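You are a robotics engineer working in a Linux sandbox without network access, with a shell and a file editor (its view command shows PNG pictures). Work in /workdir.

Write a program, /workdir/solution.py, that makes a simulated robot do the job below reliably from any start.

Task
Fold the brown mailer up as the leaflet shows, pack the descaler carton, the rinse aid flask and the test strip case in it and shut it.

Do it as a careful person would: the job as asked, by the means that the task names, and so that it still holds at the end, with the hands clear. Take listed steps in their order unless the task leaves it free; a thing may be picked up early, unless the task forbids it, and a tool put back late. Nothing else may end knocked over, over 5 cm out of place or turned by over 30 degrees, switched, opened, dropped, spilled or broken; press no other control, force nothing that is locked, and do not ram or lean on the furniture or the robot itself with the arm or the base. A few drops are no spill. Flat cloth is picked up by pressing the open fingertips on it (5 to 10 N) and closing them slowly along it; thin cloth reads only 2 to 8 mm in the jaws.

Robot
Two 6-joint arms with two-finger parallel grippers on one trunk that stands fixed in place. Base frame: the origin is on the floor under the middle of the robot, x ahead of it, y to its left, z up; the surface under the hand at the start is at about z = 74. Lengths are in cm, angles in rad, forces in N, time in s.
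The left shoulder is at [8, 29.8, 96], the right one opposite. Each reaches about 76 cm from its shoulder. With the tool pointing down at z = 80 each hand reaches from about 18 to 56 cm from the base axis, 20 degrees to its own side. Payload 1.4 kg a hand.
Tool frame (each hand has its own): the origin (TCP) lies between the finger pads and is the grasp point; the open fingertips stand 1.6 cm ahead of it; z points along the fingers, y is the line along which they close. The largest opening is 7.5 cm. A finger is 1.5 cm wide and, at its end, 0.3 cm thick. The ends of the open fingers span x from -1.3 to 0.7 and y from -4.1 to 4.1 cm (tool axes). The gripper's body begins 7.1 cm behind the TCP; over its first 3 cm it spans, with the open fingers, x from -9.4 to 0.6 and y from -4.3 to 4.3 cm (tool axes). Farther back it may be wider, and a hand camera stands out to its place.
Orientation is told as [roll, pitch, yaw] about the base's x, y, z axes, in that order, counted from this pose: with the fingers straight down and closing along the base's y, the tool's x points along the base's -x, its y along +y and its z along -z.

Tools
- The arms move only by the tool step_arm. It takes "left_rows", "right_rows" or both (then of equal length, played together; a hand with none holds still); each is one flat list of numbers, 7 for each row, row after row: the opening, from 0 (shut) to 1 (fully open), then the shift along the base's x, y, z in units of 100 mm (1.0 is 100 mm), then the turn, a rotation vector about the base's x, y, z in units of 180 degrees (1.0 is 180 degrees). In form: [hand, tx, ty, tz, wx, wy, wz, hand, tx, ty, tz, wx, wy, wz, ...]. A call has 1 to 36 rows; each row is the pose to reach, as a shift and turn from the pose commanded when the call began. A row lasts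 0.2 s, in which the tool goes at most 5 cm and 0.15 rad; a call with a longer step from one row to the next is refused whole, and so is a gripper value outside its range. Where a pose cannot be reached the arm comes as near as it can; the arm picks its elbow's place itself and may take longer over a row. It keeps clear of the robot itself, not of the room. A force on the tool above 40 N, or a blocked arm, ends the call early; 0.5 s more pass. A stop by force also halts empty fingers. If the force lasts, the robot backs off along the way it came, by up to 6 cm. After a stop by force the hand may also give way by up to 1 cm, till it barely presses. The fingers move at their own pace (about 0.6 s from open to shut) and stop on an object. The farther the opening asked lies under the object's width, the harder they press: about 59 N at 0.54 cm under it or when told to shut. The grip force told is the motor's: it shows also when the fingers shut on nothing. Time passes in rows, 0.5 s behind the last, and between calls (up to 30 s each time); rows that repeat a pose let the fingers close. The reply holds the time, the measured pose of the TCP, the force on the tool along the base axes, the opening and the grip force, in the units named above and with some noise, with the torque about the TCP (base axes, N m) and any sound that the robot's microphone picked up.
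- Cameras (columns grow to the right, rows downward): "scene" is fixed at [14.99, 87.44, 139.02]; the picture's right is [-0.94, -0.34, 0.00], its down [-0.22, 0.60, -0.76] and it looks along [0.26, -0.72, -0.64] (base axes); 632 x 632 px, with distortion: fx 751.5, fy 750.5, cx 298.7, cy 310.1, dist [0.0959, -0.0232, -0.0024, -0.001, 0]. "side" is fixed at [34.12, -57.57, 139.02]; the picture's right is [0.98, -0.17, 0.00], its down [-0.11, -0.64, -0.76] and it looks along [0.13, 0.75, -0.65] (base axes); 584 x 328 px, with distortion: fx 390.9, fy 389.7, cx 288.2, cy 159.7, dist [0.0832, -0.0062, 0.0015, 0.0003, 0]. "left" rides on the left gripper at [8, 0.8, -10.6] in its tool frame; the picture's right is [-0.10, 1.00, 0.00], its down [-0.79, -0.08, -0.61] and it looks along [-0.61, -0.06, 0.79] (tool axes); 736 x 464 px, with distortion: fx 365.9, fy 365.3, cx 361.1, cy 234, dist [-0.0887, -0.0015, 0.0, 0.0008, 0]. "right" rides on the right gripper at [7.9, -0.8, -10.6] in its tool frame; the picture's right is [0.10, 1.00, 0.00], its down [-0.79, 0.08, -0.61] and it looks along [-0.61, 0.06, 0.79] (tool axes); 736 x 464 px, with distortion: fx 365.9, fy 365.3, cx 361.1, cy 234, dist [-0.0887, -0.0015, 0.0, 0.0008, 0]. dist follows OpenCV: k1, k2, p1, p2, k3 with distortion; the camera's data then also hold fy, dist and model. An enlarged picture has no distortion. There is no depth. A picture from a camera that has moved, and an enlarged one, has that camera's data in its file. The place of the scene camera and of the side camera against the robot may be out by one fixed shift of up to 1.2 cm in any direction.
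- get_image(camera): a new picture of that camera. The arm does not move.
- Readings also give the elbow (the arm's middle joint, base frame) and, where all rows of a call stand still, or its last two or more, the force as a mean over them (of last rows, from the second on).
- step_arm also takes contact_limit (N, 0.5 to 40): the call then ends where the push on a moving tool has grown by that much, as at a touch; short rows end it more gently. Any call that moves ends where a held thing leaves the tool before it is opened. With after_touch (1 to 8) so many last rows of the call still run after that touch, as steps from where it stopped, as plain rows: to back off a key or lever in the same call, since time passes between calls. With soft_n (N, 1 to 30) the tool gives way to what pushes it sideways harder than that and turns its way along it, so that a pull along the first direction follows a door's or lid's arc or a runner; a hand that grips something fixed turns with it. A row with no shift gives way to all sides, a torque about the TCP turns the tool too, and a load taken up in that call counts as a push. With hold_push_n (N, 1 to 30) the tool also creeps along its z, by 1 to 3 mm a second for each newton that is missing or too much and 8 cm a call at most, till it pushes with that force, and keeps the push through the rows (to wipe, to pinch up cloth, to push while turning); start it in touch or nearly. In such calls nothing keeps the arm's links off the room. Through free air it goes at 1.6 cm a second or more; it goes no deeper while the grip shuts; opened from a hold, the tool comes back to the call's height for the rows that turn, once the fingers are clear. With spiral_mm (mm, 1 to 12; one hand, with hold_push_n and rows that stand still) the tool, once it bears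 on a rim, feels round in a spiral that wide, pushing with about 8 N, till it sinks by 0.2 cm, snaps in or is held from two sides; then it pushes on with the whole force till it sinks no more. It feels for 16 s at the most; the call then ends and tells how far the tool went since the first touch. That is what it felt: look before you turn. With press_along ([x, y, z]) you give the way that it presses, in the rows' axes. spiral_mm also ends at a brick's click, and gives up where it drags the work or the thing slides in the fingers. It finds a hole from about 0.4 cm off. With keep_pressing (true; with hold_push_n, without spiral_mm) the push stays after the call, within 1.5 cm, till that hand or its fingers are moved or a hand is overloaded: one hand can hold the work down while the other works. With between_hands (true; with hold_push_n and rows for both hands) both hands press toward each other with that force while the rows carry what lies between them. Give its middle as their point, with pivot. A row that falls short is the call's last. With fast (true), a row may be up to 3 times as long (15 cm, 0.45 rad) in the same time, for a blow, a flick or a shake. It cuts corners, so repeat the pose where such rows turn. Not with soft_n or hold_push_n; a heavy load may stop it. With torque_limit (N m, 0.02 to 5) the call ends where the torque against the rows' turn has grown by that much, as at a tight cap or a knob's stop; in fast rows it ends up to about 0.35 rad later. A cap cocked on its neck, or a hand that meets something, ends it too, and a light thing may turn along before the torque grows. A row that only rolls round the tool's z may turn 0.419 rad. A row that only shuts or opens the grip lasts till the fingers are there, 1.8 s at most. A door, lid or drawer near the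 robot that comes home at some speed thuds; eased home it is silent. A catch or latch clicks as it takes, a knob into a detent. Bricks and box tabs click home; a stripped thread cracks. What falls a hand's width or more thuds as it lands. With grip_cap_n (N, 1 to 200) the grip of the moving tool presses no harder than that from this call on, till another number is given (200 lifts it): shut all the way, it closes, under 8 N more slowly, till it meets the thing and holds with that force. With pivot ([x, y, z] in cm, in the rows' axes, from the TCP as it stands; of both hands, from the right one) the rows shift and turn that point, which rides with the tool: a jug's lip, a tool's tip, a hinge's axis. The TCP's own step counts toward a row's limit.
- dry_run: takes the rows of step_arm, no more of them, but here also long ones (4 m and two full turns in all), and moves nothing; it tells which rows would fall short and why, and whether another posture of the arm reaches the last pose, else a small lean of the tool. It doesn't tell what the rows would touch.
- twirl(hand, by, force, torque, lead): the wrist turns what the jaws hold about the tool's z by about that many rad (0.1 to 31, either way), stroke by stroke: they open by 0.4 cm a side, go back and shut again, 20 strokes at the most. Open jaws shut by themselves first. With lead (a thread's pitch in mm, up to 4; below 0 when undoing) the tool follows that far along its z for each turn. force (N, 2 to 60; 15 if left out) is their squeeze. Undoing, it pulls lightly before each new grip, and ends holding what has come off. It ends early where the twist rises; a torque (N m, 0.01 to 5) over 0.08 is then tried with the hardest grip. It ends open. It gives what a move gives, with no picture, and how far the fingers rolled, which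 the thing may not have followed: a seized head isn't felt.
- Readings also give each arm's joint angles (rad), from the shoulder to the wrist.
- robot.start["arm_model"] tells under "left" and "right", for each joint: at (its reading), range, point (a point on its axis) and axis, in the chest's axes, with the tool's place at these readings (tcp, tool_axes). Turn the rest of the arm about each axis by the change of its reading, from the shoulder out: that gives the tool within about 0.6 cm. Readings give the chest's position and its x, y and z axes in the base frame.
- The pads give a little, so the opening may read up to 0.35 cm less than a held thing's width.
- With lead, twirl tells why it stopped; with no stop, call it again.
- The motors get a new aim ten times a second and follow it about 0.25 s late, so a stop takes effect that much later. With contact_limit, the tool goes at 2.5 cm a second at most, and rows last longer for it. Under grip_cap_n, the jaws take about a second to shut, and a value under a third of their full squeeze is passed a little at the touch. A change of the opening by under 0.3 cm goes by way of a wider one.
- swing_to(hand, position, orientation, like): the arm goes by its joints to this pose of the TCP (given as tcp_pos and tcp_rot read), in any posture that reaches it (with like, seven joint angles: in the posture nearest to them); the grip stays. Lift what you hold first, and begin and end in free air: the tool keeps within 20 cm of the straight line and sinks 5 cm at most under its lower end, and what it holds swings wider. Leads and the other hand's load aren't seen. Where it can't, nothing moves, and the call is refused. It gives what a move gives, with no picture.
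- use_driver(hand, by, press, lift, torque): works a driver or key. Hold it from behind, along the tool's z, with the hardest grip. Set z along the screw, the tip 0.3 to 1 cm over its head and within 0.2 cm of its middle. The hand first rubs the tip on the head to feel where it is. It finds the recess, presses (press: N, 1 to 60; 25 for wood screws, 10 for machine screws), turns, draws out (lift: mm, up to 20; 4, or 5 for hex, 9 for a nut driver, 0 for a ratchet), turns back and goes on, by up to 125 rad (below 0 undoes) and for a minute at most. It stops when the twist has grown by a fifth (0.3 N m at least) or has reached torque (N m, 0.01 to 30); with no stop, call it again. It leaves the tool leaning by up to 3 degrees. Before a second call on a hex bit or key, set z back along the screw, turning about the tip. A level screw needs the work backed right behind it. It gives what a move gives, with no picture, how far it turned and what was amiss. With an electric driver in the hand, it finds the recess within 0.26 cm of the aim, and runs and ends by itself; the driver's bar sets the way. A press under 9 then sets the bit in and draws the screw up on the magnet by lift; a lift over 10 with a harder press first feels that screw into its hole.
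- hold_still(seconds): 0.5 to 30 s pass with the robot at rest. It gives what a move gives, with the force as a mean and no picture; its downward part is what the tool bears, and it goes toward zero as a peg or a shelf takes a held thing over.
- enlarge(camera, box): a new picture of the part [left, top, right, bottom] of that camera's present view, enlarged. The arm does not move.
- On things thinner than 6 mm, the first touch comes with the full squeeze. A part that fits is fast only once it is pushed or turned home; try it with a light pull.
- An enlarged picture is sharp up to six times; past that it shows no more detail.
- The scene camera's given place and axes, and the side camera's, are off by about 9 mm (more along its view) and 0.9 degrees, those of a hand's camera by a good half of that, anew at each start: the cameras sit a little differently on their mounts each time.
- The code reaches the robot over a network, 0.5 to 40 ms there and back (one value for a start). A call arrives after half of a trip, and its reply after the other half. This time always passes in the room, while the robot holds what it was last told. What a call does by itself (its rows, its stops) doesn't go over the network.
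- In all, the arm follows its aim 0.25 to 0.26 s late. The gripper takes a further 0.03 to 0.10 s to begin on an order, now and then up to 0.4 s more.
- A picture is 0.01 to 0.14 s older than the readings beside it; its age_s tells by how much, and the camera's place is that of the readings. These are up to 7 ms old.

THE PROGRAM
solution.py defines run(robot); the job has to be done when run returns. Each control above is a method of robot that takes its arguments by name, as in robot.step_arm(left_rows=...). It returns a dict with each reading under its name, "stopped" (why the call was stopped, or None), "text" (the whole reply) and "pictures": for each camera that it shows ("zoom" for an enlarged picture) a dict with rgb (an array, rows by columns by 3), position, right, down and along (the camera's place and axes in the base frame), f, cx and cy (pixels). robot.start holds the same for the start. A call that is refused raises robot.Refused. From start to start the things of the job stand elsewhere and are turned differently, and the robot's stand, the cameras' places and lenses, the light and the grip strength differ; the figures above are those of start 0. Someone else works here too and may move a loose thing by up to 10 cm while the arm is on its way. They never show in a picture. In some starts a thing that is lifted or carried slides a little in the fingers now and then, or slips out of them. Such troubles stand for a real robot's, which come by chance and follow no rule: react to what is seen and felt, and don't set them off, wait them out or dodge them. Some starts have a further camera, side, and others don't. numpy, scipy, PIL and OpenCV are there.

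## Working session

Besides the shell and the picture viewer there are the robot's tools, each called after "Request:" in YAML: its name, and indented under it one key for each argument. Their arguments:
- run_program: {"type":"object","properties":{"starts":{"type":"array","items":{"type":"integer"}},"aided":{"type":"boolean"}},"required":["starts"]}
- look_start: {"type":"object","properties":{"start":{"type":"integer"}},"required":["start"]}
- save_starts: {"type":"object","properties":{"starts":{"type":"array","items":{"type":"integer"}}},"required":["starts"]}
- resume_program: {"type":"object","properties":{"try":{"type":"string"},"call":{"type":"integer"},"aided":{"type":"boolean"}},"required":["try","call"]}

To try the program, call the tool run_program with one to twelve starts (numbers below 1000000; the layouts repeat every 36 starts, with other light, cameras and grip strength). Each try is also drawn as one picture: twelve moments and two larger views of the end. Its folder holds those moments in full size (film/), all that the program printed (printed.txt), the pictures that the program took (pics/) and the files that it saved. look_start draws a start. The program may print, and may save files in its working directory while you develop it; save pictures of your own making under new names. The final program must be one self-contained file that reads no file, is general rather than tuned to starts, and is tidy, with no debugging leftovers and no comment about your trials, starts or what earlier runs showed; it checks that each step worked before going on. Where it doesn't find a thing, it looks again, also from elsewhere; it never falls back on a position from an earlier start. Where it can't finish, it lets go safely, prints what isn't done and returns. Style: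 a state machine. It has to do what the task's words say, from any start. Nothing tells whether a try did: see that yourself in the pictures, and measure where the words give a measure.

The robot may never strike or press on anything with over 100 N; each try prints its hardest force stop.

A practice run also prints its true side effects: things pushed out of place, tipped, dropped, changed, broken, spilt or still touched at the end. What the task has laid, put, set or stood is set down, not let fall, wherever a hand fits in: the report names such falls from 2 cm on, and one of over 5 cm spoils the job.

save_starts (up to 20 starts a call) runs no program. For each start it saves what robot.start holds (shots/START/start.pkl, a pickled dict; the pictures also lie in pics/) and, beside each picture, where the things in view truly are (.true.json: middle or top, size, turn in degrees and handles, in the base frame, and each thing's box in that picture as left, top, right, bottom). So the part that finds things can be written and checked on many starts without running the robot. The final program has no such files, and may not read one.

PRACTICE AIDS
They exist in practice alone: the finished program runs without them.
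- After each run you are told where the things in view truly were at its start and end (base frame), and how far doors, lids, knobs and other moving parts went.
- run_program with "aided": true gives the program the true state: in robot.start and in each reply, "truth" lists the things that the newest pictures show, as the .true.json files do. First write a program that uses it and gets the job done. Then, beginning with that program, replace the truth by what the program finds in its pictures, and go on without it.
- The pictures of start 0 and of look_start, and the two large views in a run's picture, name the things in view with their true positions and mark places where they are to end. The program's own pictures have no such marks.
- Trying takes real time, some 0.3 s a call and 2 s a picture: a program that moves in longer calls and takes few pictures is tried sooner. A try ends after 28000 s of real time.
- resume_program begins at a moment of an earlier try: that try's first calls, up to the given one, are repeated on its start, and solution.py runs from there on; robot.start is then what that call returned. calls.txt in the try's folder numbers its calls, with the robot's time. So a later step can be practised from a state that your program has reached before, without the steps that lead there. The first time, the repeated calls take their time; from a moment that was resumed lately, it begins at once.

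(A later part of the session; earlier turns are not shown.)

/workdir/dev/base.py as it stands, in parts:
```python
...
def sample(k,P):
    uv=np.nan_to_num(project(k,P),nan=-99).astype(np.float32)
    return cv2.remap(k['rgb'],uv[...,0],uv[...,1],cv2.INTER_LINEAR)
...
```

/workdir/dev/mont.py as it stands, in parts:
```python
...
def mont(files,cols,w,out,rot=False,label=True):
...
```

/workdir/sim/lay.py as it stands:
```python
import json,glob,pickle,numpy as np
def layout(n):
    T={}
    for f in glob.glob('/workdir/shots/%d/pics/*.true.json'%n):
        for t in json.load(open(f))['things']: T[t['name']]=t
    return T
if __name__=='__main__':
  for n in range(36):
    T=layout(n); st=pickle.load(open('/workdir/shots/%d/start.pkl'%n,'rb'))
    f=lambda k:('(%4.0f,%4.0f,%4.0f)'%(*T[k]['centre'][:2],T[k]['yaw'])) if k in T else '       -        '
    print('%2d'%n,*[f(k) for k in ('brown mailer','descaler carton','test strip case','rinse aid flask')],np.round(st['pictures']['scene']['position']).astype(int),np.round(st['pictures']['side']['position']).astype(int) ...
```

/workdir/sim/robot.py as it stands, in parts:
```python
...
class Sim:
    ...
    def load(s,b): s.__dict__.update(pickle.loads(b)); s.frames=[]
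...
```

```bash
cd /workdir; cat sim/model.py; cat sim/robot.py; cat sim/go.py; cat sim/t9.py; cat dev/mont.py
```

```text
"""own offline model of the cell (design aid only)"""
import numpy as np, mujoco
from scipy.spatial import ConvexHull
from scipy.spatial.transform import Rotation as Ro
D=np.pi/180
T=0.15
def mir(p): return [(-x,y) for x,y in p]
def flip(p): return [(x,-y) for x,y in p]
def sym(p): return p+mir(p)[::-1]
EAR=[(9.49,5.68),(14.2,5.68),(14.62,6.08),(14.62,10.5),(12.1,11.95),(9.49,12.18)]
WING=[(8.72,12.57),(9.9,12.7),(11.0,13.1),(12.9,14.6),(14.7,16.85),(14.72,19.9),(8.72,22.05)]
# name: parent, pivot(x,y), axis(x,y), outline, crease length
PAN={'base':(None,(0,0),None,sym([(9.82,-5.39),(9.82,5.39)]),0),
 'front wall':('base',(0,-5.39),(-1,0),sym([(9.49,-12.3),(9.49,-5.39)]),19),
 'back wall':('base',(0,5.39),(1,0),sym([(9.49,5.39),(9.49,12.3)]),19),
 'lid':('back wall',(0,12.3),(1,0),sym([(8.72,12.3),(8.72,22.76)]),17.4),
 'tuck flap':('lid',(0,22.76),(1,0),sym([(8.35,22.76),(8.35,26.6),(7.6,28.3),(5.9,29.0)]),16.7)}
for nm,s in (('right',1),('left',-1)):
    f=(lambda p:p) if s>0 else mir
    PAN[nm+' front ear']=('front wall',(s*9.49,0),(0,-s),f(flip(EAR)),6.4)
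    PAN[nm+' back ear']=('back wall',(s*9.49,0),(0,-s),f(EAR),6.4)
    PAN[nm+' lid wing']=('lid',(s*8.72,0),(0,-s),f(WING),9.5)
    PAN[nm+' outer wall']=('base',(s*9.82,0),(0,-s),f([(9.82,-5.5),(16.73,-5.5),(16.73,5.5),(9.82,5.5)]),10.8)
    PAN[nm+' wall top']=(nm+' outer wall',(s*16.73,0),(0,-s),f([(16.73,-5.13),(17.41,-5.13),(17.41,5.13),(16.73,5.13)]),10.3)
    PAN[nm+' inner wall']=(nm+' wall top',(s*17.41,0),(0,-s),f([(17.41,-5.13),(24.12,-4.82),(24.12,4.82),(17.41,5.13)]),10.3)
ITEMS={'descaler carton':((8.5,5,1.8),0.05,'.9 .4 .1 1'),'rinse aid flask':((9.1,4.6,2),0.06,'.1 .25 .8 1'),'test strip case':((7.6,4.4,1.6),0.03,'.05 .55 .5 1')}
V=lambda a:' '.join('%.6g'%x for x in np.ravel(a))
C=lambda *a:V(np.array(a,float)/100)
TIP=[(0.6,0,1.6),(-0.6,0,1.6),(0.6,0.3,1.6),(-0.6,0.3,1.6),(-1.75,0,0.3),(-1.75,0.35,0.3),(0.6,0,-1.15),(0.6,0.88,-1.15),(-1,0.88,-1.15),(-3.05,0,-1.15),(-3.05,0.45,-1.15)]
MID=[(0.6,0,-1.15),(0.6,0.88,-1.15),(-1,0.88,-1.15),(-3.05,0,-1.15),(-3.05,0.45,-1.15),(-4.9,0,-3.2),(-4.9,0.7,-3.2),(0.6,2.85,-5.3),(-2,2.85,-5.3),(0.6,0,-6.8),(0.6,2.6,-6.8),(-5,0,-6.8),(-5,2,-6.8)]
TAIL=[(-4.9,0,-3.2),(-4.9,0.7,-3.2),(-6.35,0,-4.2),(-9.5,0,-5.25),(-9.5,0.8,-5.25),(-9.5,0,-6.8),(-9.5,1,-6.8),(-4.9,0,-6.8),(-4.9,2,-6.8)]
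def xml(c,yaw,items,edge=22,mu_f=0.55,mu_c=0.5):
    asset=[]; 
    def panel(n):
        par,pv,ax,out,L=PAN[n]; p0=PAN[par][1] if par else (0,0); k=n.replace(' ','_')
        asset.append('<mesh name="%s" vertex="%s"/>'%(k,C(*[(x-pv[0],y-pv[1],z) for x,y in out for z in (-T,T)])))
        s='<body name="%s" '%k
        if par: s+='pos="%s"><joint name="%s" axis="%d %d 0" range="%d %d" damping="%g" armature="1e-4" stiffness="%g" solreflimit="0.004 1" solimplimit="0.99 0.999 0.001"/>'%(C(pv[0]-p0[0],pv[1]-p0[1],0),k,*ax,-140,172,L*3e-4,L*0.02)
        else: s+='pos="%s" euler="0 0 %g"><joint name="base" type="free" armature="0.0005" damping="0.001"/>'%(C(c[0],c[1],74.15),yaw)
        s+='<geom name="%s" type="mesh" mesh="%s" density="170" friction="%g" rgba=".76 .6 .4 1"/>'%(k,k,mu_c)
        return s+''.join(panel(m) for m in PAN if PAN[m][0]==n)+'</body>'
    blank=panel('base'); arms=''; act=''; eq=''
    for i,(nm,P) in enumerate((('tip',TIP),('mid',MID),('tail',TAIL))):
        for s in (1,-1): asset.append('<mesh name="%s%d" vertex="%s"/>'%(nm,s,C(*[(x,s*y,z) for x,y,z in P])))
    for h,sg,ct,ca in (('left',1,2,5),('right',-1,4,3)):
        g='priority="1" solimp="0.97 0.998 0.0004" contype="%d" conaffinity="%d" rgba="%s" friction="%g"'%(ct,ca,'.25 .25 .3 1' if sg>0 else '.32 .25 .25 1',mu_f)
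        J=lambda i,ax,fr,kd:'<joint name="%s%d" axis="%s" frictionloss="%g" damping="%g" armature="0.03" solreffriction="0.004 1" solimpfriction="0.999 0.9999 0.001"/>'%(h,i,V(ax),fr,kd)
        I=lambda m:'<inertial pos="0 0 0" mass="%g" diaginertia="%s"/>'%(m,V([m*2e-3]*3))
        fing=''.join('<body name="%s_f%d" gravcomp="1"><joint name="%s_f%d" type="slide" axis="0 %d 0" range="0 0.0375" damping="60" armature="0.5"/>%s%s</body>'%(h,s,h,s,s,I(0.05),''.join('<geom name="%s_%s%d" type="mesh" mesh="%s%d" condim="4" %s/>'%(h,n,s,n,s,g) for n in ('tip','mid','tail'))) for s in (1,-1))
        arms+=f'''<body pos="{C(6,30*sg,96)}" gravcomp="1">{J(0,(0,0,-sg),.35,5)}{I(.5)}
<body pos="{C(2,0,0)}" gravcomp="1">{J(1,(0,1,0),1.8,5)}{I(1)}<geom name="{h}_upper" type="capsule" fromto="{C(0,0,0,0,0,26.4)}" size=".035" {g}/>
<body pos="{C(0,0,26.4)}" gravcomp="1">{J(2,(0,1,0),1.26,5)}{I(1)}<geom name="{h}_fore" type="capsule" fromto="{C(-6,0,5,-6,0,24.5)}" size=".032" {g}/>
<body pos="{C(-6,0,24.5)}" gravcomp="1">{J(3,(0,1,0),.16,1.5)}{I(.5)}<geom name="{h}_j4" type="cylinder" fromto="{C(0,-3.5,0,0,3.5,0)}" size=".031" {g}/>
<body pos="{C(0,0,7.4)}" euler="0 180 0" gravcomp="1"><geom name="{h}_j5" type="cylinder" fromto="{C(2,0,0,7.5,0,0)}" size=".029" {g}/>{I(.3)}
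<body euler="{-sg*90} 0 0" gravcomp="1">{J(4,(sg,0,0),.1,1.5)}{I(.3)}
<body euler="0 180 0" gravcomp="1">{J(5,(0,0,-sg),.1,1.5)}{I(.4)}<geom name="{h}_cyl" type="cylinder" fromto="{C(0,0,-3,0,0,8)}" size=".0295" {g}/>
<body name="{h}_tcp" pos="{C(4.4,0,16.63)}" gravcomp="1">{I(.1)}<geom name="{h}_plate" type="box" pos="{C(-4.4,0,-7.85)}" size="{C(5,4.3,.75)}" {g}/>
<geom name="{h}_cam" type="box" pos="{C(8.7,.8*sg,-11.5)}" euler="0 -37.6 0" size="{C(1.2,1.2,1.2)}" {g}/><geom name="{h}_stalk" type="capsule" fromto="{C(-2,0,-13,7.5,.8*sg,-13)}" size=".009" {g}/>{fing}</body></body></body></body></body></body></body></body>'''
        for i,k in enumerate((80,80,80,10,10,10)): act+='<position name="%s%d" joint="%s%d" kp="%g" forcerange="-28 28"/>'%(h,i,h,i,k)
        act+='<position name="%s_g" joint="%s_f1" kp="80000" forcerange="-90 118"/>'%(h,h)
        eq+='<joint joint1="%s_f1" joint2="%s_f-1" solref="0.004 1" solimp="0.99 0.999 0.001"/>'%(h,h)
    its=''.join('<body name="%s" pos="%s" euler="0 0 %g"><freejoint/><geom name="%s" type="box" size="%s" mass="%g" friction="0.5" rgba="%s"/></body>'%(n.replace(' ','_'),C(x,y,74+ITEMS[n][0][2]/2),a,n.replace(' ','_'),C(*np.array(ITEMS[n][0])/2),ITEMS[n][1],ITEMS[n][2]) for n,(x,y,a) in items.items())
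    ex=''.join('<exclude body1="%s_outer_wall" body2="%s_inner_wall"/>'%(s,s) for s in ('left','right'))
    ex+=''.join('<exclude body1="%s_%s" body2="%s"/>'%(s,a,b) for s in ('left','right') for a,b in (('inner_wall','base'),))
    for s in ('left','right'):
        k=1 if s=='right' else -1
        eq+='<connect name="%s_latch" site1="%s_a" site2="%s_b" active="false" solref="0.01 1"/>'%(s,s,s)
        blank=blank.replace('<geom name="%s_inner_wall"'%s,'<site name="%s_a" pos="%s"/><geom name="%s_inner_wall"'%(s,C(k*6.8,0,0),s)).replace('<geom name="base"','<site name="%s_b" pos="%s"/><geom name="base"'%(s,C(k*9.14,0,0.11)))
    return f'''<mujoco><compiler angle="degree"/><option timestep="0.002" integrator="implicitfast" cone="elliptic" impratio="20"><flag multiccd="enable"/></option>
<default><geom solref="0.008 1.2" solimp="0.98 0.995 0.001" conaffinity="7"/></default><asset>{''.join(asset)}</asset>
<worldbody><geom name="look" type="box" contype="0" conaffinity="0" pos="{C(edge+40,0,72)}" size="{C(40,70,2)}" rgba=".45 .46 .48 1"/><geom name="table" type="plane" pos="0 0 .74" size="1 1 1" friction="{mu_c}"/>{arms}{blank}{its}</worldbody>
<contact>{ex}</contact><equality>{eq}</equality><actuator>{act}</actuator></mujoco>'''
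import sys,os; sys.path.insert(0,os.path.dirname(__file__))
import numpy as np, mujoco, cv2, pickle, copy
from model import *
import importlib.util
K={}; exec(open('/workdir/dev/base.py').read(),K)
ik,fk,jac,rot,rvec,to_rpy,LO,HI=[K[n] for n in 'ik fk jac rot rvec to_rpy LO HI'.split()]
HANDS=('left','right'); KP=np.array([80,80,80,10,10,10.])
class Refused(Exception): pass
class Sim:
    Refused=Refused
    def __init__(s,c=(40,0),yaw=-90,items={},edge=22,seed=None,err=0,stiff=1,**kw):
        s.m=mujoco.MjModel.from_xml_string(xml(c,yaw,items,edge,**kw)); s.d=mujoco.MjData(s.m); m=s.m; s.items=list(items)
        s.names=[n for n in PAN if n!='base']; s.jid=np.array([m.joint(n.replace(' ','_')).id for n in s.names]); s.ja=m.jnt_qposadr[s.jid]
        m.jnt_stiffness[s.jid]*=stiff
        s.rest=np.zeros(len(s.jid)); s.ref=s.rest.copy(); s.exc=s.rest+10.6*D; s.Mp=m.jnt_stiffness[s.jid]*0.8
        s.qa={h:np.array([m.joint(h+str(i)).qposadr[0] for i in range(6)]) for h in HANDS}; s.ca={h:m.actuator(h+'0').id for h in HANDS}
        rng=np.random.default_rng(seed); s.off={h:err*rng.normal(size=6)*np.array([.25,.25,.25,.4,.4,2])*D for h in HANDS}
        s.cmd={}; s.g={h:1. for h in HANDS}; s.gnow={h:1. for h in HANDS}; s.qt={}
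        for h,p in (('left',(29,27,100)),('right',(29,-27,100))):
            s.cmd[h]=(np.array(p,float),K['DOWN']); q=ik(h,*s.cmd[h]); s.d.qpos[s.qa[h]]=q+s.off[h]; s.qt[h]=q; s.d.ctrl[s.ca[h]:s.ca[h]+7]=[*(q+s.off[h]),0.0375]
            for k in (1,-1): s.d.joint('%s_f%d'%(h,k)).qpos=0.0375
        s.frames=[]; s.hits={}; s.sounds=[]; s.calls=0; s.maxf=0; s.every=0; s.tnext=0
        mujoco.mj_forward(m,s.d); s.start=s.reply(None); s.start['pictures']={}
    def set_angles(s,a):
        for n,v in a.items():
            v,r=v if isinstance(v,tuple) else (v,v); i=s.names.index(n); s.d.qpos[s.ja[i]]=v*D; s.rest[i]=s.ref[i]=r*D; s.exc[i]=max(abs(r)/0.595,10.6)*D
        s.m.qpos_spring[s.ja]=s.rest; mujoco.mj_forward(s.m,s.d); s.start=s.reply(None); s.start['pictures']={}
    def crease(s,dt):
        q=s.d.qpos[s.ja]; r=s.rest; up=q>r
        neg=np.minimum(s.ref,0); s.exc=np.maximum(s.exc,np.where(up,q-neg,-q)); s.m.jnt_stiffness[s.jid]=s.Mp/(0.47*s.exc+5*D)
        a=neg+0.53*(q-neg-np.where(neg<0,2.5,10)*D); b=np.minimum(neg+0.595*(q-neg),q-7*D)
        rn=np.where(up,np.maximum(r,np.minimum(a,q)),r); rn=np.where(up&(rn<b),rn+(b-rn)*dt/5.5,rn)
        s.ref=np.where((rn>r)&(s.ref>=0),rn,s.ref)
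        top=np.maximum(s.ref,0); lo=top-0.53*np.maximum(top-q-np.where(s.ref>10*D,2.5,9)*D,0)
        s.rest=np.where(~up,np.minimum(rn,lo),rn); s.ref=np.where((s.rest<-12*D)&(s.rest<s.ref),s.rest,s.ref); s.m.qpos_spring[s.ja]=s.rest
        for k in HANDS:
            e=s.m.equality(k+'_latch').id
            if not s.d.eq_active[e] and np.linalg.norm(s.d.site(k+'_a').xpos-s.d.site(k+'_b').xpos)<0.002: s.d.eq_active[e]=1; s.sounds.append('click')
    def q(s,h): return s.d.qpos[s.qa[h]]-s.off[h]
    def wrench(s,h):
        tau=s.d.actuator_force[s.ca[h]:s.ca[h]+6]-s.m.dof_damping[s.qa[h]]*s.d.qvel[s.qa[h]]; J=jac(h,s.q(h)); J[:3]/=100
        return -np.linalg.lstsq(J.T,tau,rcond=1e-3)[0]
    def advance(s,T,q1=None):
        n=int(round(T/0.01)); q0=dict(s.qt)
        for i in range(n):
            for h in HANDS:
                if q1 and h in q1: s.qt[h]=q0[h]+(q1[h]-q0[h])*(i+1)/n
                c=s.d.ctrl[s.ca[h]:s.ca[h]+6]; c+=(s.qt[h]+s.off[h]-c)*0.08
                s.gnow[h]+=np.clip(s.g[h]-s.gnow[h],-1/60,1/60); s.d.ctrl[s.ca[h]+6]=max(0.0004,0.0375*s.gnow[h])
            mujoco.mj_step(s.m,s.d,5); s.crease(0.01)
        s.note()
        if s.every and s.d.time>=s.tnext: s.tnext=s.d.time+s.every; s.snap()
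    def note(s):
        f=np.zeros(6)
        for i,c in enumerate(s.d.contact):
            a,b=s.m.geom(c.geom1).name,s.m.geom(c.geom2).name
            ra,rb=[x.split('_')[-1].rstrip('-1') in ('mid','tail','plate','cam','stalk','cyl','j4','j5','fore','upper','tip') for x in (a,b)]
            if not(ra or rb): continue
            if rb and not ra: a,b=b,a
            mujoco.mj_contactForce(s.m,s.d,i,f)
            if f[0]>0.1 and (ra and rb or 'tip' not in a):
                e=s.hits.setdefault((a,b),[s.d.time,s.d.time,0]); e[1]=s.d.time; e[2]=max(e[2],f[0])
    def report(s):
        if s.hits: print('   hits:','; '.join('%s/%s t%.0f-%.0f %.1fN'%(*k,*v) for k,v in s.hits.items()))
        s.hits={}
    def truth(s):
        b=s.d.body('base'); R=b.xmat.reshape(3,3)
        out=[dict(name='brown mailer',centre=[round(float(x),1) for x in b.xpos*100],yaw=round(float(np.arctan2(R[1,0],R[0,0])/D)),tilt=round(float(np.arccos(min(1,R[2,2]))/D)))]
        out+=[dict(name='brown mailer '+n,now=round(float(s.d.qpos[a]/D),1)) for n,a in zip(s.names,s.ja)]
        for n in s.items:
            b=s.d.body(n.replace(' ','_')); R=b.xmat.reshape(3,3); out.append(dict(name=n,centre=[round(float(x),1) for x in b.xpos*100],yaw=round(float(np.arctan2(R[1,0],R[0,0])/D)),tilt=round(float(np.arccos(min(1,R[2,2]))/D))))
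        return out
    def reply(s,stopped,text=''):
        r=dict(t=round(s.d.time,1),stopped=stopped,text=text+''.join('\nsound: '+x for x in s.sounds),truth=s.truth(),pictures={}); s.sounds=[]; r['text']='t:'+r['text']
        for h in HANDS:
            q=s.q(h); p,R=fk(h,q); w=s.wrench(h)
            r.update({h+'_tcp_pos':list(p.round(2)),h+'_tcp_rot':list(to_rpy(R).round(3)),h+'_force':list(w[:3].round(1)),h+'_torque':list(w[3:].round(2)),h+'_joint angles':list(np.insert(q,2,0).round(3)),
              h+'_gripper_width':round(float(200*s.d.joint(h+'_f1').qpos[0]),2),h+'_gripper_force':round(max(0,float(-s.d.actuator_force[s.ca[h]+6]/2)),1)})
        return r
    def step_arm(s,left_rows=None,right_rows=None,grip_cap_n=None,**kw):
        rows={h:np.reshape(r,(-1,7)) for h,r in (('left',left_rows),('right',right_rows)) if r is not None}; c0=dict(s.cmd); s.calls+=1; stopped=None; text=''
        for h,r in rows.items():
            if len(r)>36: raise Refused('rows')
            d=np.diff(np.vstack([np.zeros(7),r]),axis=0)
            if np.linalg.norm(d[:,1:4],axis=1).max()>0.5: raise Refused('step too long')
            Rs=[np.eye(3)]+[rot(x[4:]*np.pi) for x in r]
            if max(np.linalg.norm(rvec(b@a.T)) for a,b in zip(Rs,Rs[1:]))>0.151: raise Refused('turn too long')
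            if grip_cap_n: s.m.actuator_forcerange[s.ca[h]+6]=(-2*min(59,grip_cap_n),118)
        for i in range(len(next(iter(rows.values())))):
            q1={}
            for h,r in rows.items():
                s.cmd[h]=(c0[h][0]+10*r[i,1:4],rot(r[i,4:]*np.pi)@c0[h][1]); s.g[h]=r[i,0]; q=ik(h,*s.cmd[h])
                if q is None or (q<LO-1e-3).any() or (q>HI+1e-3).any(): text='\nrow out of reach'
                else: q1[h]=q
            s.advance(0.2,q1)
            f=max(np.linalg.norm(s.wrench(h)[:3]) for h in rows); s.maxf=max(s.maxf,f)
            if f>40: stopped='force'; text='\nforce stop'
            if text:
                for h in rows: s.qt[h]=s.q(h); s.cmd[h]=fk(h,s.qt[h])
                break
        s.advance(0.5)
        return s.reply(stopped,text)
    def hold_still(s,seconds):
        for i in range(int(np.ceil(seconds/0.5))): s.advance(0.5)
        return s.reply(None)
    def get_image(s,camera): return dict(truth=s.truth(),pictures={camera:None})
    def snap(s,tag=''): s.frames.append((s.d.geom_xpos.copy(),s.d.geom_xmat.copy(),'%s t%.1f'%(tag,s.d.time),s.d.body('base').xpos.copy(),s.d.body('base').xmat.copy()))
    def save(s): return pickle.dumps({k:v for k,v in s.__dict__.items() if k not in('frames','faces')})
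    def load(s,b): s.__dict__.update(pickle.loads(b)); s.frames=[]
    def hulls(s):
        m=s.m; s.faces=[]
        for i in range(m.ngeom):
            t=m.geom_type[i]; z=m.geom_size[i]
            if t==7: a=m.mesh_vertadr[m.geom_dataid[i]]; v=m.mesh_vert[a:a+m.mesh_vertnum[m.geom_dataid[i]]].astype(float)
            elif t==6: v=np.array([[a,b,c] for a in(-1,1) for b in(-1,1) for c in(-1,1)])*z
            else: v=np.array([[z[0]*np.cos(a),z[0]*np.sin(a),c*z[1]] for a in np.arange(10)*np.pi/5 for c in(-1,1)])
            H=ConvexHull(v); F=[]
            for e in np.unique(H.equations.round(4),axis=0):
                p=v[abs(v@e[:3]+e[3])<1.5e-4]
                if len(p)<3: continue
                c=p.mean(0); u=p[0]-c; w=np.cross(e[:3],u); F.append((p[np.argsort(np.arctan2((p-c)@w,(p-c)@u))],e[:3]))
            s.faces.append(F)
    def draw(s,fr,az,el,span=44,W=400,H=300,at=(0,0,8),yaw=None):
        """orthographic; az=0 looks from the box's front"""
        if not hasattr(s,'faces'): s.hulls()
        X,M,tag,bp,bm=fr; y=np.arctan2(bm[3],bm[0]) if yaw is None else yaw*D; B=rot([0,0,y]); c=np.array([bp[0],bp[1],.74])+B@np.array(at)/100
        R=rot([0,0,y+az*D])@rot([-el*D,0,0]); E=np.c_[R[:,0],-R[:,2],R[:,1]]; k=W/span*100
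        im=np.full((H,W,3),235,np.uint8); Z=np.full((H,W),9.,np.float32); U,Vv=np.meshgrid(np.arange(W,dtype=np.float32),np.arange(H,dtype=np.float32))
        for i,F in enumerate(s.faces):
            G=M[i].reshape(3,3)
            if s.m.geom(i).name.endswith(('upper','fore','table')): continue
            for p,n in F:
                n=E.T@G@n
                if n[2]>-0.02: continue
                q=(p@G.T+X[i]-c)@E; uv=q[:,:2]*k+(W/2,H/2); a=np.maximum(np.floor(uv.min(0)).astype(int),0); b=np.minimum(np.ceil(uv.max(0)).astype(int)+1,(W,H))
                if (b<=a).any(): continue
                mk=np.zeros((b[1]-a[1],b[0]-a[0]),np.uint8); P=((uv-a)*16).round().astype(np.int32); cv2.fillConvexPoly(mk,P,1,8,4); cv2.polylines(mk,[P],True,2,1,8,4)
                sl=np.s_[a[1]:b[1],a[0]:b[0]]; z=np.clip(q[0,2]-(n[0]*(U[sl]-uv[0,0])+n[1]*(Vv[sl]-uv[0,1]))/k/n[2],q[:,2].min(),q[:,2].max())
                ok=(mk>0)&(z<Z[sl]+2e-4); Z[sl][ok]=z[ok]; col=s.m.geom_rgba[i,2::-1]*255*(0.75+0.45*(n@[-.35,-.6,-.7]))
                im[sl][ok]=np.clip(col,0,255); im[sl][ok&(mk==2)]=np.clip(col*0.55,0,255)
        cv2.putText(im,tag,(3,13),0,0.45,(0,0,200),1); return im
    def film(s,out,views=((25,30),),cols=4,n=None,**kw):
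        fr=s.frames
        if n and len(fr)>n: fr=[fr[int(round(i))] for i in np.linspace(0,len(fr)-1,n)]
        ims=[s.draw(f,*v,**kw) for f in fr for v in views]; ims+=[ims[0]*0]*(-len(ims)%cols)
        cv2.imwrite(out,np.vstack([np.hstack(ims[i:i+cols]) for i in range(0,len(ims),cols)]))
import sys; sys.path.insert(0,'/workdir/sim')
from robot import *
def load(*files):
    N={}
    for f in ('base',)+files: exec(compile(open('/workdir/dev/%s.py'%f).read(),f,'exec'),N)
    return N
def attempt(f,*a):
    try: f(*a)
    except RuntimeError as e:
        import traceback; print('FAIL',e,[x.lineno for x in traceback.extract_tb(e.__traceback__)])
from go import *
import time
N=load('p5','f1',*sys.argv[1:]); N['checkpoint']=lambda *a:0
def built(c=(39.6,0),yaw=-90,**k):
    import model; model.ITEMS['descaler carton']=((8.5,5,1.8),0.15,'.9 .4 .1 1'); S=Sim(c,yaw,{'descaler carton':(c[0],c[1],yaw)},**k); a={'front wall':(86,84),'back wall':(90,86),'lid':-83,'right lid wing':95,'left lid wing':102}
    for h in HANDS: a.update({h+' front ear':90,h+' back ear':90,h+' outer wall':(90,53),h+' wall top':(90,58),h+' inner wall':(90,65)})
    S.d.body('descaler_carton'); S.d.qpos[S.m.jnt_qposadr[S.m.body('descaler_carton').jntadr[0]]+2]+=0.0032
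    S.set_angles(a); S.d.eq_active[[S.m.equality(h+'_latch').id for h in HANDS]]=1; return S
S=built(); t=time.time(); s=N['Job'](S); s.note(); attempt(N['work'],s); print(time.time()-t); S.film('view/s.png',views=((-80,12),),cols=6,n=30,W=260,H=220,span=42,at=(0,2,11))
import cv2,numpy as np,sys
def mont(files,cols,w,out,rot=False,label=True):
    ims=[]
    for f in files:
        im=cv2.imread(f) if isinstance(f,str) else f
        if rot: im=im[::-1,::-1].copy()
        im=cv2.resize(im,(w,int(im.shape[0]*w/im.shape[1])),interpolation=cv2.INTER_AREA if w<im.shape[1] else cv2.INTER_CUBIC)
        if label and isinstance(f,str): cv2.putText(im,f.split('/')[-1][:-4],(4,16),0,0.5,(0,255,255),1)
        ims.append(im)
    rows=[]
    for r in range(0,len(ims),cols):
        g=ims[r:r+cols]; h=max(i.shape[0] for i in g)
        g=[np.pad(i,((0,h-i.shape[0]),(0,0),(0,0))) for i in g]
        g+=[np.zeros((h,w,3),np.uint8)]*(cols-len(g))
        rows.append(np.hstack(g))
    cv2.imwrite(out,np.vstack(rows))
if __name__=='__main__':
    a=sys.argv[1:]
    rot=a[0]=='-r'
    if rot:a=a[1:]
    mont(a[3:],int(a[0]),int(a[1]),a[2],rot)
```

```bash
cd /workdir; sim/run sim/lay.py; ls shots/20 shots/20/pics; python3 -c "
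import json
d=json.load(open('shots/20/pics/000_scene.true.json'))
print(d.keys())
for t in d['things']: print(t)
"
```

```text
 0 (  41,  18, 122) (  32, -15, 130) (  58, -13,-137) (  36,  49,-142) [ 15  87 139] [ 34 -58 139]
 1 (  30,  -1, -74) (  26, -24,-179) (  49, -32,  -3) (  35,  38,  48) [ 25  62 157] [ 82 -29 158]
 2 (  37,  19, -73) (  29, -22,-132) (  28,  -8,  64) (  43,  40,  20) [  3  78 139] [-27 134 180]
 3 (  36,   4, -19) (  37, -24,  20) (  50, -19,  56) (  23,  27, 118) [  6  68 133] [  9 -94 150]
 4 (  41,  -7, -96) (  67, -27, 160) (  54, -32, 150) (  38,  28,  13) [ 37 -75 154] [  4  56 137]
 5 (  42, -16, -94) (  52, -38,  28) (  65, -38,  87) (  65,  17, -40) [ 30  91 149] [ 16 169 192]
 6 (  33,  21,-132) (  34,  -8,   7) (  52, -12,-180) (  34,  48,  -6) [ 83 -10 160] [-13 -63 220]
 7 (  36,   7, -83) (  31, -24, -39) (  52, -18,  65) (  34,  41, -22) [ 23  73 147] [  7 144 173]
 8 (  35,  -5, -48) (  20, -23,  27) (  31, -31,  55) (  40,  31,  75) [  7  99 154] [ 69  62 136]
 9 (  46,   9,-107) (  31, -25,-106) (  60, -19,-113) (  47,  37, 166) [ 27 -60 150] [ 24  97 173]
10 (  29,   7, -83) (  28, -25, 146) (  43, -18, -68) (  46,  30,-116) [ 29  77 135] [  6 -97 153]
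11 (  43,   7,  98) (  33, -30, -22) (  63, -16, 179) (  30,  25, 117) [ 32 -78 133] [ 18  72 133]
12 (  45,  -2, -93) (  47, -33,  79) (  36, -32,  -9) (  39,  33,-144) [  1  68 187] [ 90 -33 161]
13 (  32,   0,-106) (  33, -30,  86) (  52, -23,  13) (  54,  23, -38) [ 30  57 149] [ 78 -64 137]
14 (  55,  -9,  56) (  40, -39,-177) (  73, -19,  13) (  55,  29, -37) [ 14 -71 141] [ -16 -126  182]
15 (  45,   9, -59) (  32, -27, -57) (  44, -25, -29) (  34,  37,-159) [   8 -101  153] [  5  75 135]
16 (  34,   2, -75) (  48, -22,  89) (  26, -20, 115) (  50,  37,-110) [ 37  82 134] [-16 136 172]
17 (  52,   5,  60) (  43, -29, -20) (  54, -18, 168) (  38,  37, -66) [ 45  67 152] [ 40 121 204]
18 (  42,  -5, -97) (  62, -38,  60) (  68, -25, 147) (  42,  28,-128) [ 30  40 162] [ 71 -51 162]
19 (  46,  -2, -77) (  38, -34, -10) (  38, -25,-149) (  64,  25,  17) [ 70  64 164] [  -6 -118  197]
20 (  42,  -2, -83) (  43, -38,-108) (  64, -34,  97) (  63,  20, 138) [   6 -138  176] [ 25 -76 139]
21 (  37,   2, -85) (  55, -24, 103) (  46, -30,  65) (  56,  32,-153) [ 46 -75 153] [ 72  53 153]
22 (  32,  -2,-101) (  26, -36, -69) (  49, -27,-121) (  43,  23,  98) [   8 -111  156] [ 59  69 138]
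23 (  43,   4,-106) (  43, -29,  89) (  34, -28,  84) (  40,  32,  17) [ -1  67 137] [  22 -108  154]
24 (  38, -11, -14) (  27, -37,-175) (  43, -34, -35) (  37,  27, -95) [  6 -71 150] [ 73  63 150]
25 (  33,   2, -92) (  34, -31, -30) (  51, -22,-117) (  39,  38, 126) [ 23 -88 182] [ 80  59 156]
26 (  34,   4, -83) (  45, -31, 161) (  56, -25, 126) (  52,  36, 130) [ 41  97 164] [-24 153 219]
27 (  40,   8, -69) (  43, -19,-176) (  61,  -8, 138) (  49,  49, 142) [ 42  84 143] [-11 131 188]
28 (  38,  10, -92) (  27, -12, -90) (  47, -11, 122) (  56,  36,-105) [ 70  58 159] [  6  61 159]
29 (  46,  17, 161) (  41, -18, -81) (  50, -19, 114) (  37,  43, 120) [ 24 -34 163] [ -6 -95 203]
30 (  28,   9, -96) (  28, -24, -81) (  40, -15,  48) (  38,  42, 139) [ 26  75 156] [ 20 -61 155]
31 (  39,   1,-143) (  34, -25,-138) (  51, -34,  92) (  35,  28, -53) [ 12 -96 160] [ 68  91 160]
32 (  33,  16, -95) (  34, -22,-112) (  54,  -7, -50) (  26,  42,-117) [ 34  75 149] [ 68 -48 149]
33 (  35,   0,-141) (  29, -29, -41) (  53, -31, -29) (  32,  27,  15) [  2  88 221] [ 40  51 161]
34 (  46,   8,-106) (  38, -26, 139) (  52, -17, 112) (  48,  39,-174) [  8  72 135] [ 25 147 172]
35 (  28,   8, -88) (  33, -22,  76) (  51, -20,-170) (  45,  39, -64) [ 17  72 144] [-13 164 223]
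shots/20:
pics
start.pkl

shots/20/pics:
000_left.json
000_left.png
000_left.true.json
000_right.json
000_right.png
000_right.true.json
000_scene.json
000_scene.png
000_scene.true.json
000_side.json
000_side.png
000_side.true.json
dict_keys(['time_s', 'things'])
{'name': 'brown mailer', 'centre': [41.6, -2.1, 74.1], 'size': [19.6, 10.8, 0.3], 'yaw': -83.0, 'tilt': 0, 'foot_top_z': [74.0, 74.3], 'box': [210, 299, 301, 366]}
{'name': 'descaler carton', 'centre': [42.7, -38.3, 74.9], 'size': [8.5, 5.0, 1.8], 'yaw': -108.0, 'tilt': 0, 'foot_top_z': [74.0, 75.8], 'box': [305, 429, 336, 474]}
{'name': 'brown mailer inside', 'top': [42.0, -2.0, 74.3], 'size': [15.2, 8.1], 'yaw': -83.0}
{'name': 'rinse aid flask', 'centre': [62.6, 20.5, 75.0], 'size': [9.1, 4.6, 2.0], 'yaw': 138.0, 'tilt': 0, 'foot_top_z': [74.0, 76.0], 'box': [299, 245, 341, 266]}
{'name': 'test strip case', 'centre': [63.7, -33.5, 74.8], 'size': [7.6, 4.4, 1.6], 'yaw': 97.0, 'tilt': 0, 'foot_top_z': [74.0, 75.6], 'box': [404, 388, 448, 426]}
{'name': 'brown mailer right front ear', 'centre': [34.5, -15.0, 74.1], 'handles': [[35.1, -16.7, 74.1]], 'moves': 'turns', 'axis': [-0.99, -0.12, 0.0], 'pivot': [33.9, -12.6, 74.1], 'now': -0.0, 'shut_open': [90.0, 0.0], 'box': [214, 365, 255, 389]}
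{'name': 'brown mailer front wall', 'centre': [32.9, -3.2, 74.1], 'moves': 'turns', 'axis': [-0.12, 0.99, 0.0], 'pivot': [36.3, -2.8, 74.1], 'now': -0.0, 'shut_open': [90.0, 0.0], 'box': [178, 312, 247, 376]}
{'name': 'brown mailer right outer wall', 'centre': [43.3, -15.3, 74.1], 'moves': 'turns', 'axis': [-0.99, -0.12, 0.0], 'pivot': [42.8, -11.8, 74.1], 'now': -0.0, 'shut_open': [90.0, 0.0], 'box': [247, 352, 318, 389]}
{'name': 'brown mailer right wall top', 'centre': [43.7, -19.0, 74.1], 'moves': 'turns', 'axis': [-0.99, -0.12, 0.0], 'pivot': [43.7, -18.7, 74.1], 'now': 0.0, 'shut_open': [90.0, 0.0], 'box': [264, 373, 316, 390]}
{'name': 'brown mailer right inner wall', 'centre': [44.2, -22.7, 74.1], 'handles': [[44.5, -25.4, 74.1]], 'moves': 'turns', 'axis': [-0.99, -0.12, 0.0], 'pivot': [43.8, -19.4, 74.1], 'now': 0.0, 'shut_open': [90.0, 0.0], 'box': [265, 375, 332, 413]}
{'name': 'brown mailer right back ear', 'centre': [51.7, -12.8, 74.1], 'handles': [[51.6, -14.7, 74.1]], 'moves': 'turns', 'axis': [-0.99, -0.12, 0.0], 'pivot': [51.7, -10.4, 74.1], 'now': 0.0, 'shut_open': [90.0, 0.0], 'box': [302, 342, 337, 365]}
{'name': 'brown mailer left inner wall', 'centre': [39.1, 18.6, 74.1], 'handles': [[38.7, 21.2, 74.1]], 'moves': 'turns', 'axis': [0.99, 0.12, 0.0], 'pivot': [39.5, 15.2, 74.1], 'now': 0.0, 'shut_open': [90.0, 0.0], 'box': [190, 269, 245, 292]}
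{'name': 'cream pot', 'centre': [63.3, 61.0, 77.1], 'size': [4.8, 4.6, 5.8], 'yaw': 90.0, 'tilt': 180, 'foot_top_z': [74.2, 80.0], 'box': [262, 171, 279, 183]}
{'name': 'brown mailer left front ear', 'centre': [31.5, 8.6, 74.1], 'handles': [[31.7, 10.5, 74.1]], 'moves': 'turns', 'axis': [0.99, 0.12, 0.0], 'pivot': [31.6, 6.2, 74.1], 'now': -0.0, 'shut_open': [90.0, 0.0], 'box': [177, 300, 210, 320]}
{'name': 'brown mailer back wall', 'centre': [50.4, -1.0, 74.1], 'moves': 'turns', 'axis': [0.12, -0.99, 0.0], 'pivot': [47.0, -1.4, 74.1], 'now': -0.0, 'shut_open': [90.0, 0.0], 'box': [261, 292, 333, 351]}
{'name': 'brown mailer left wall top', 'centre': [39.5, 14.9, 74.1], 'moves': 'turns', 'axis': [0.99, 0.12, 0.0], 'pivot': [39.6, 14.5, 74.1], 'now': 0.0, 'shut_open': [90.0, 0.0], 'box': [210, 281, 246, 292]}
```

View /workdir/start0/pics/000_scene.png

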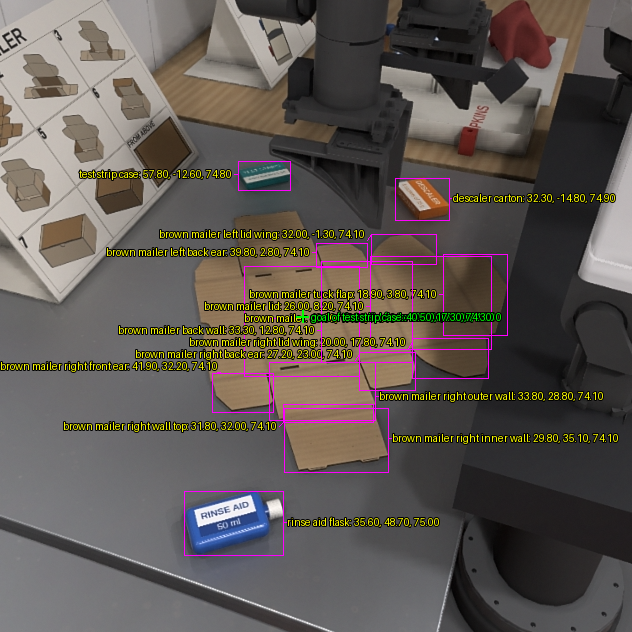

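```bash
cd /workdir; cat > /tmp/a.py <<'E'
from lay import *
for n in range(36):
    T=layout(n)
    o=[(k,[round(v) for v in t.get('centre',t.get('top'))]) for k,t in T.items() if not k.startswith('brown') and k not in('descaler carton','test strip case','rinse aid flask') and not k.startswith('goal')]
    o=[x for x in o if abs(x[1][1])<62 and x[1][0]<95]
    print(n,o)
E
sim/run /tmp/a.py; cat sim/top.py; sim/run dev/mont.py 3 520 view/a.png shots/{1,10,14}/pics/000_left.png shots/{30,35,17}/pics/000_right.png shots/{4,29,6}/pics/000_left.png
```

```text
0 []
1 []
2 []
3 []
4 []
5 []
6 []
7 []
8 []
9 []
10 []
11 []
12 []
13 []
14 []
15 []
16 []
17 []
18 []
19 []
20 [('cream pot', [63, 61, 77])]
21 [('linen caddy', [49, -58, 76])]
22 []
23 []
24 []
25 []
26 []
27 []
28 []
29 []
30 []
31 []
32 []
33 []
34 []
35 []
from go import *
from mont import mont
N=load(); globals().update({k:v for k,v in N.items() if k[0]!='_'})
import sys
ims=[]
xs=np.arange(95,5,-0.6); ys=np.arange(65,-65,-0.6); P=np.stack([*np.meshgrid(xs,ys,indexing='ij'),np.full((len(xs),len(ys)),74.)],-1)
for n in range(36):
    st=pickle.load(open('shots/%d/start.pkl'%n,'rb')); im=sample(st['pictures']['scene'],P)[...,::-1].copy()
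    if 'side' in st['pictures']:
        b=sample(st['pictures']['side'],P)[...,::-1]; m=im.max(2)==0; im[m]=b[m]
    for x in (20,40,60,80): cv2.line(im,(0,int((95-x)/.6)),(5,int((95-x)/.6)),(0,255,255))
    cv2.putText(im,str(n),(8,13),0,0.45,(0,255,255)); ims.append(im)
mont(ims,6,len(ys),'view/a.png')
```

View /workdir/view/a.png

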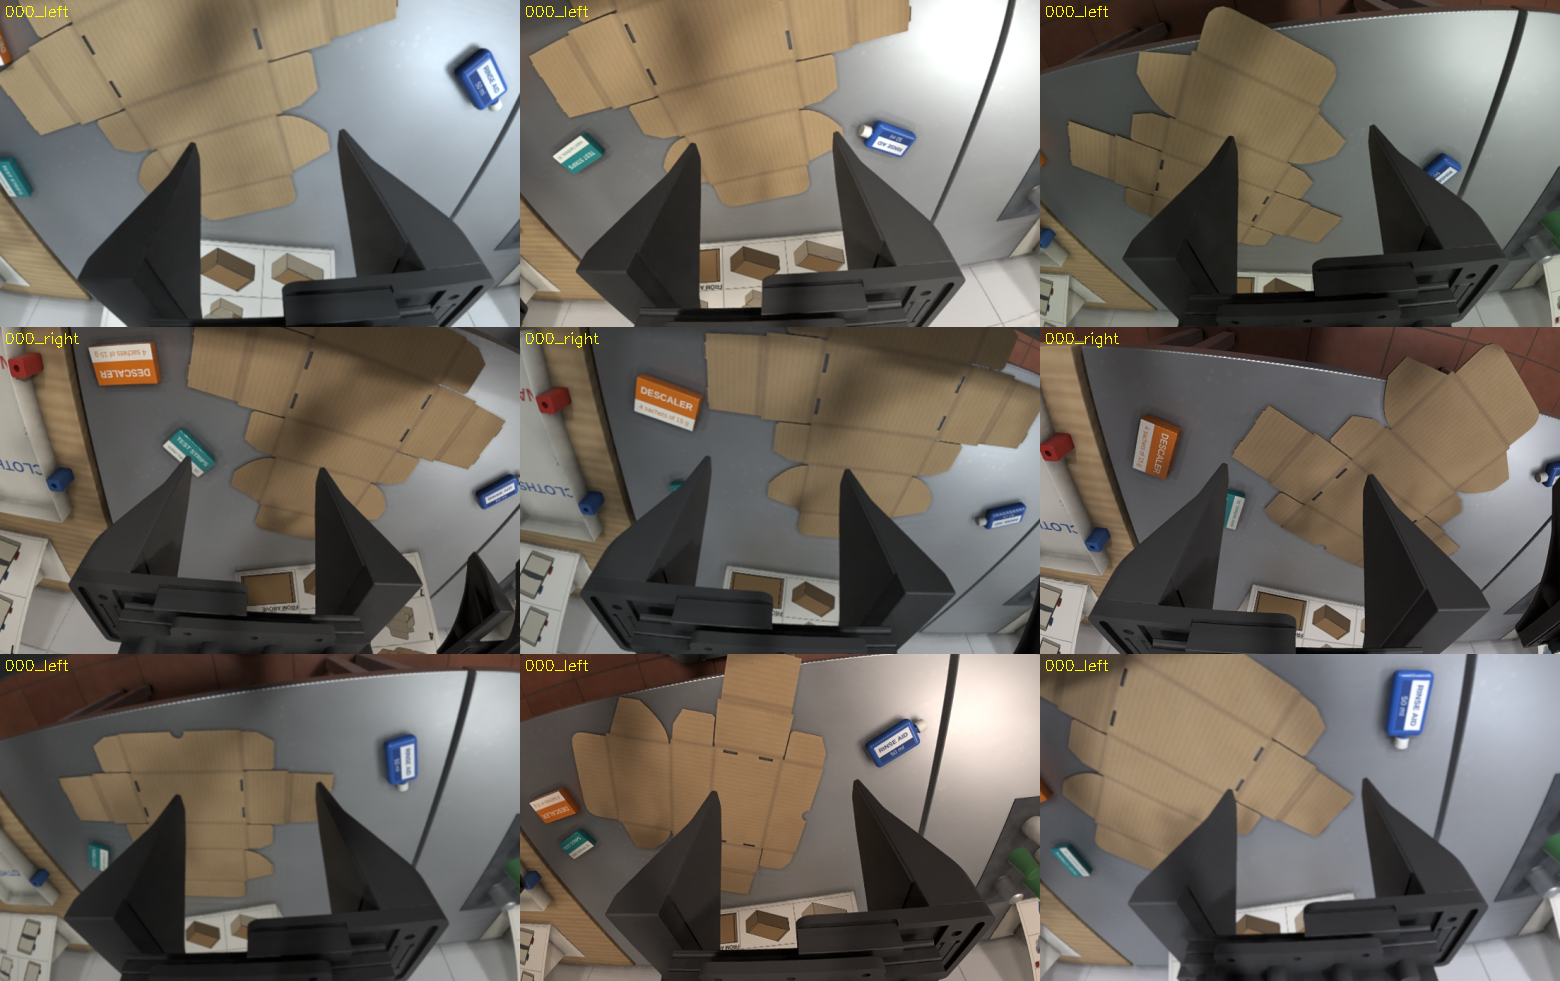

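```bash
cd /workdir; sim/run sim/fing.py; cp view/a.png view/b.png; cat > /tmp/a.py <<'E'
from go import *
from mont import mont
from lay import layout
N=load(); globals().update({k:v for k,v in N.items() if k[0]!='_'})
ims=[]
xs=np.arange(95,10,-0.5); ys=np.arange(60,-60,-0.5); P=np.stack([*np.meshgrid(xs,ys,indexing='ij'),np.full((len(xs),len(ys)),74.)],-1)
for n in range(36):
    st=pickle.load(open('shots/%d/start.pkl'%n,'rb')); L=[sample(st['pictures'][c],P)[...,::-1] for c in ('left','right','scene','side') if c in st['pictures']]
    im=L[0].copy()
    for b in L[1:]:
        m=(im.max(2)<75)&(b.max(2)>im.max(2)); im[m]=b[m]
    for x in range(20,95,10): cv2.line(im,(0,int((95-x)/.5)),(240,int((95-x)/.5)),(0,255,255) if x!=60 else (0,0,255)) if x in(30,60,70) else 0
    cv2.putText(im,str(n),(8,13),0,0.45,(0,0,255)); ims.append(im)
mont(ims,6,260,'view/a.png')
E
sim/run /tmp/a.py
```

```text
left position [7.9517, 0.7781, -10.6107] [0.0164, 0.0196, 0.0162]
left right [-0.0973, 0.9953, -0.0] [0.0008, 0.0001, 0.001]
left down [-0.787, -0.077, -0.6121] [0.0007, 0.0008, 0.0008]
left along [-0.6092, -0.0595, 0.7908] [0.0009, 0.001, 0.0006]
right position [7.972, -0.7651, -10.6042] [0.0667, 0.0573, 0.0184]
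right right [0.0976, 0.9952, -0.0003] [0.0009, 0.0001, 0.0011]
right down [-0.7868, 0.077, -0.6123] [0.0006, 0.0008, 0.0008]
right along [-0.6094, 0.06, 0.7906] [0.0008, 0.0011, 0.0006]
```

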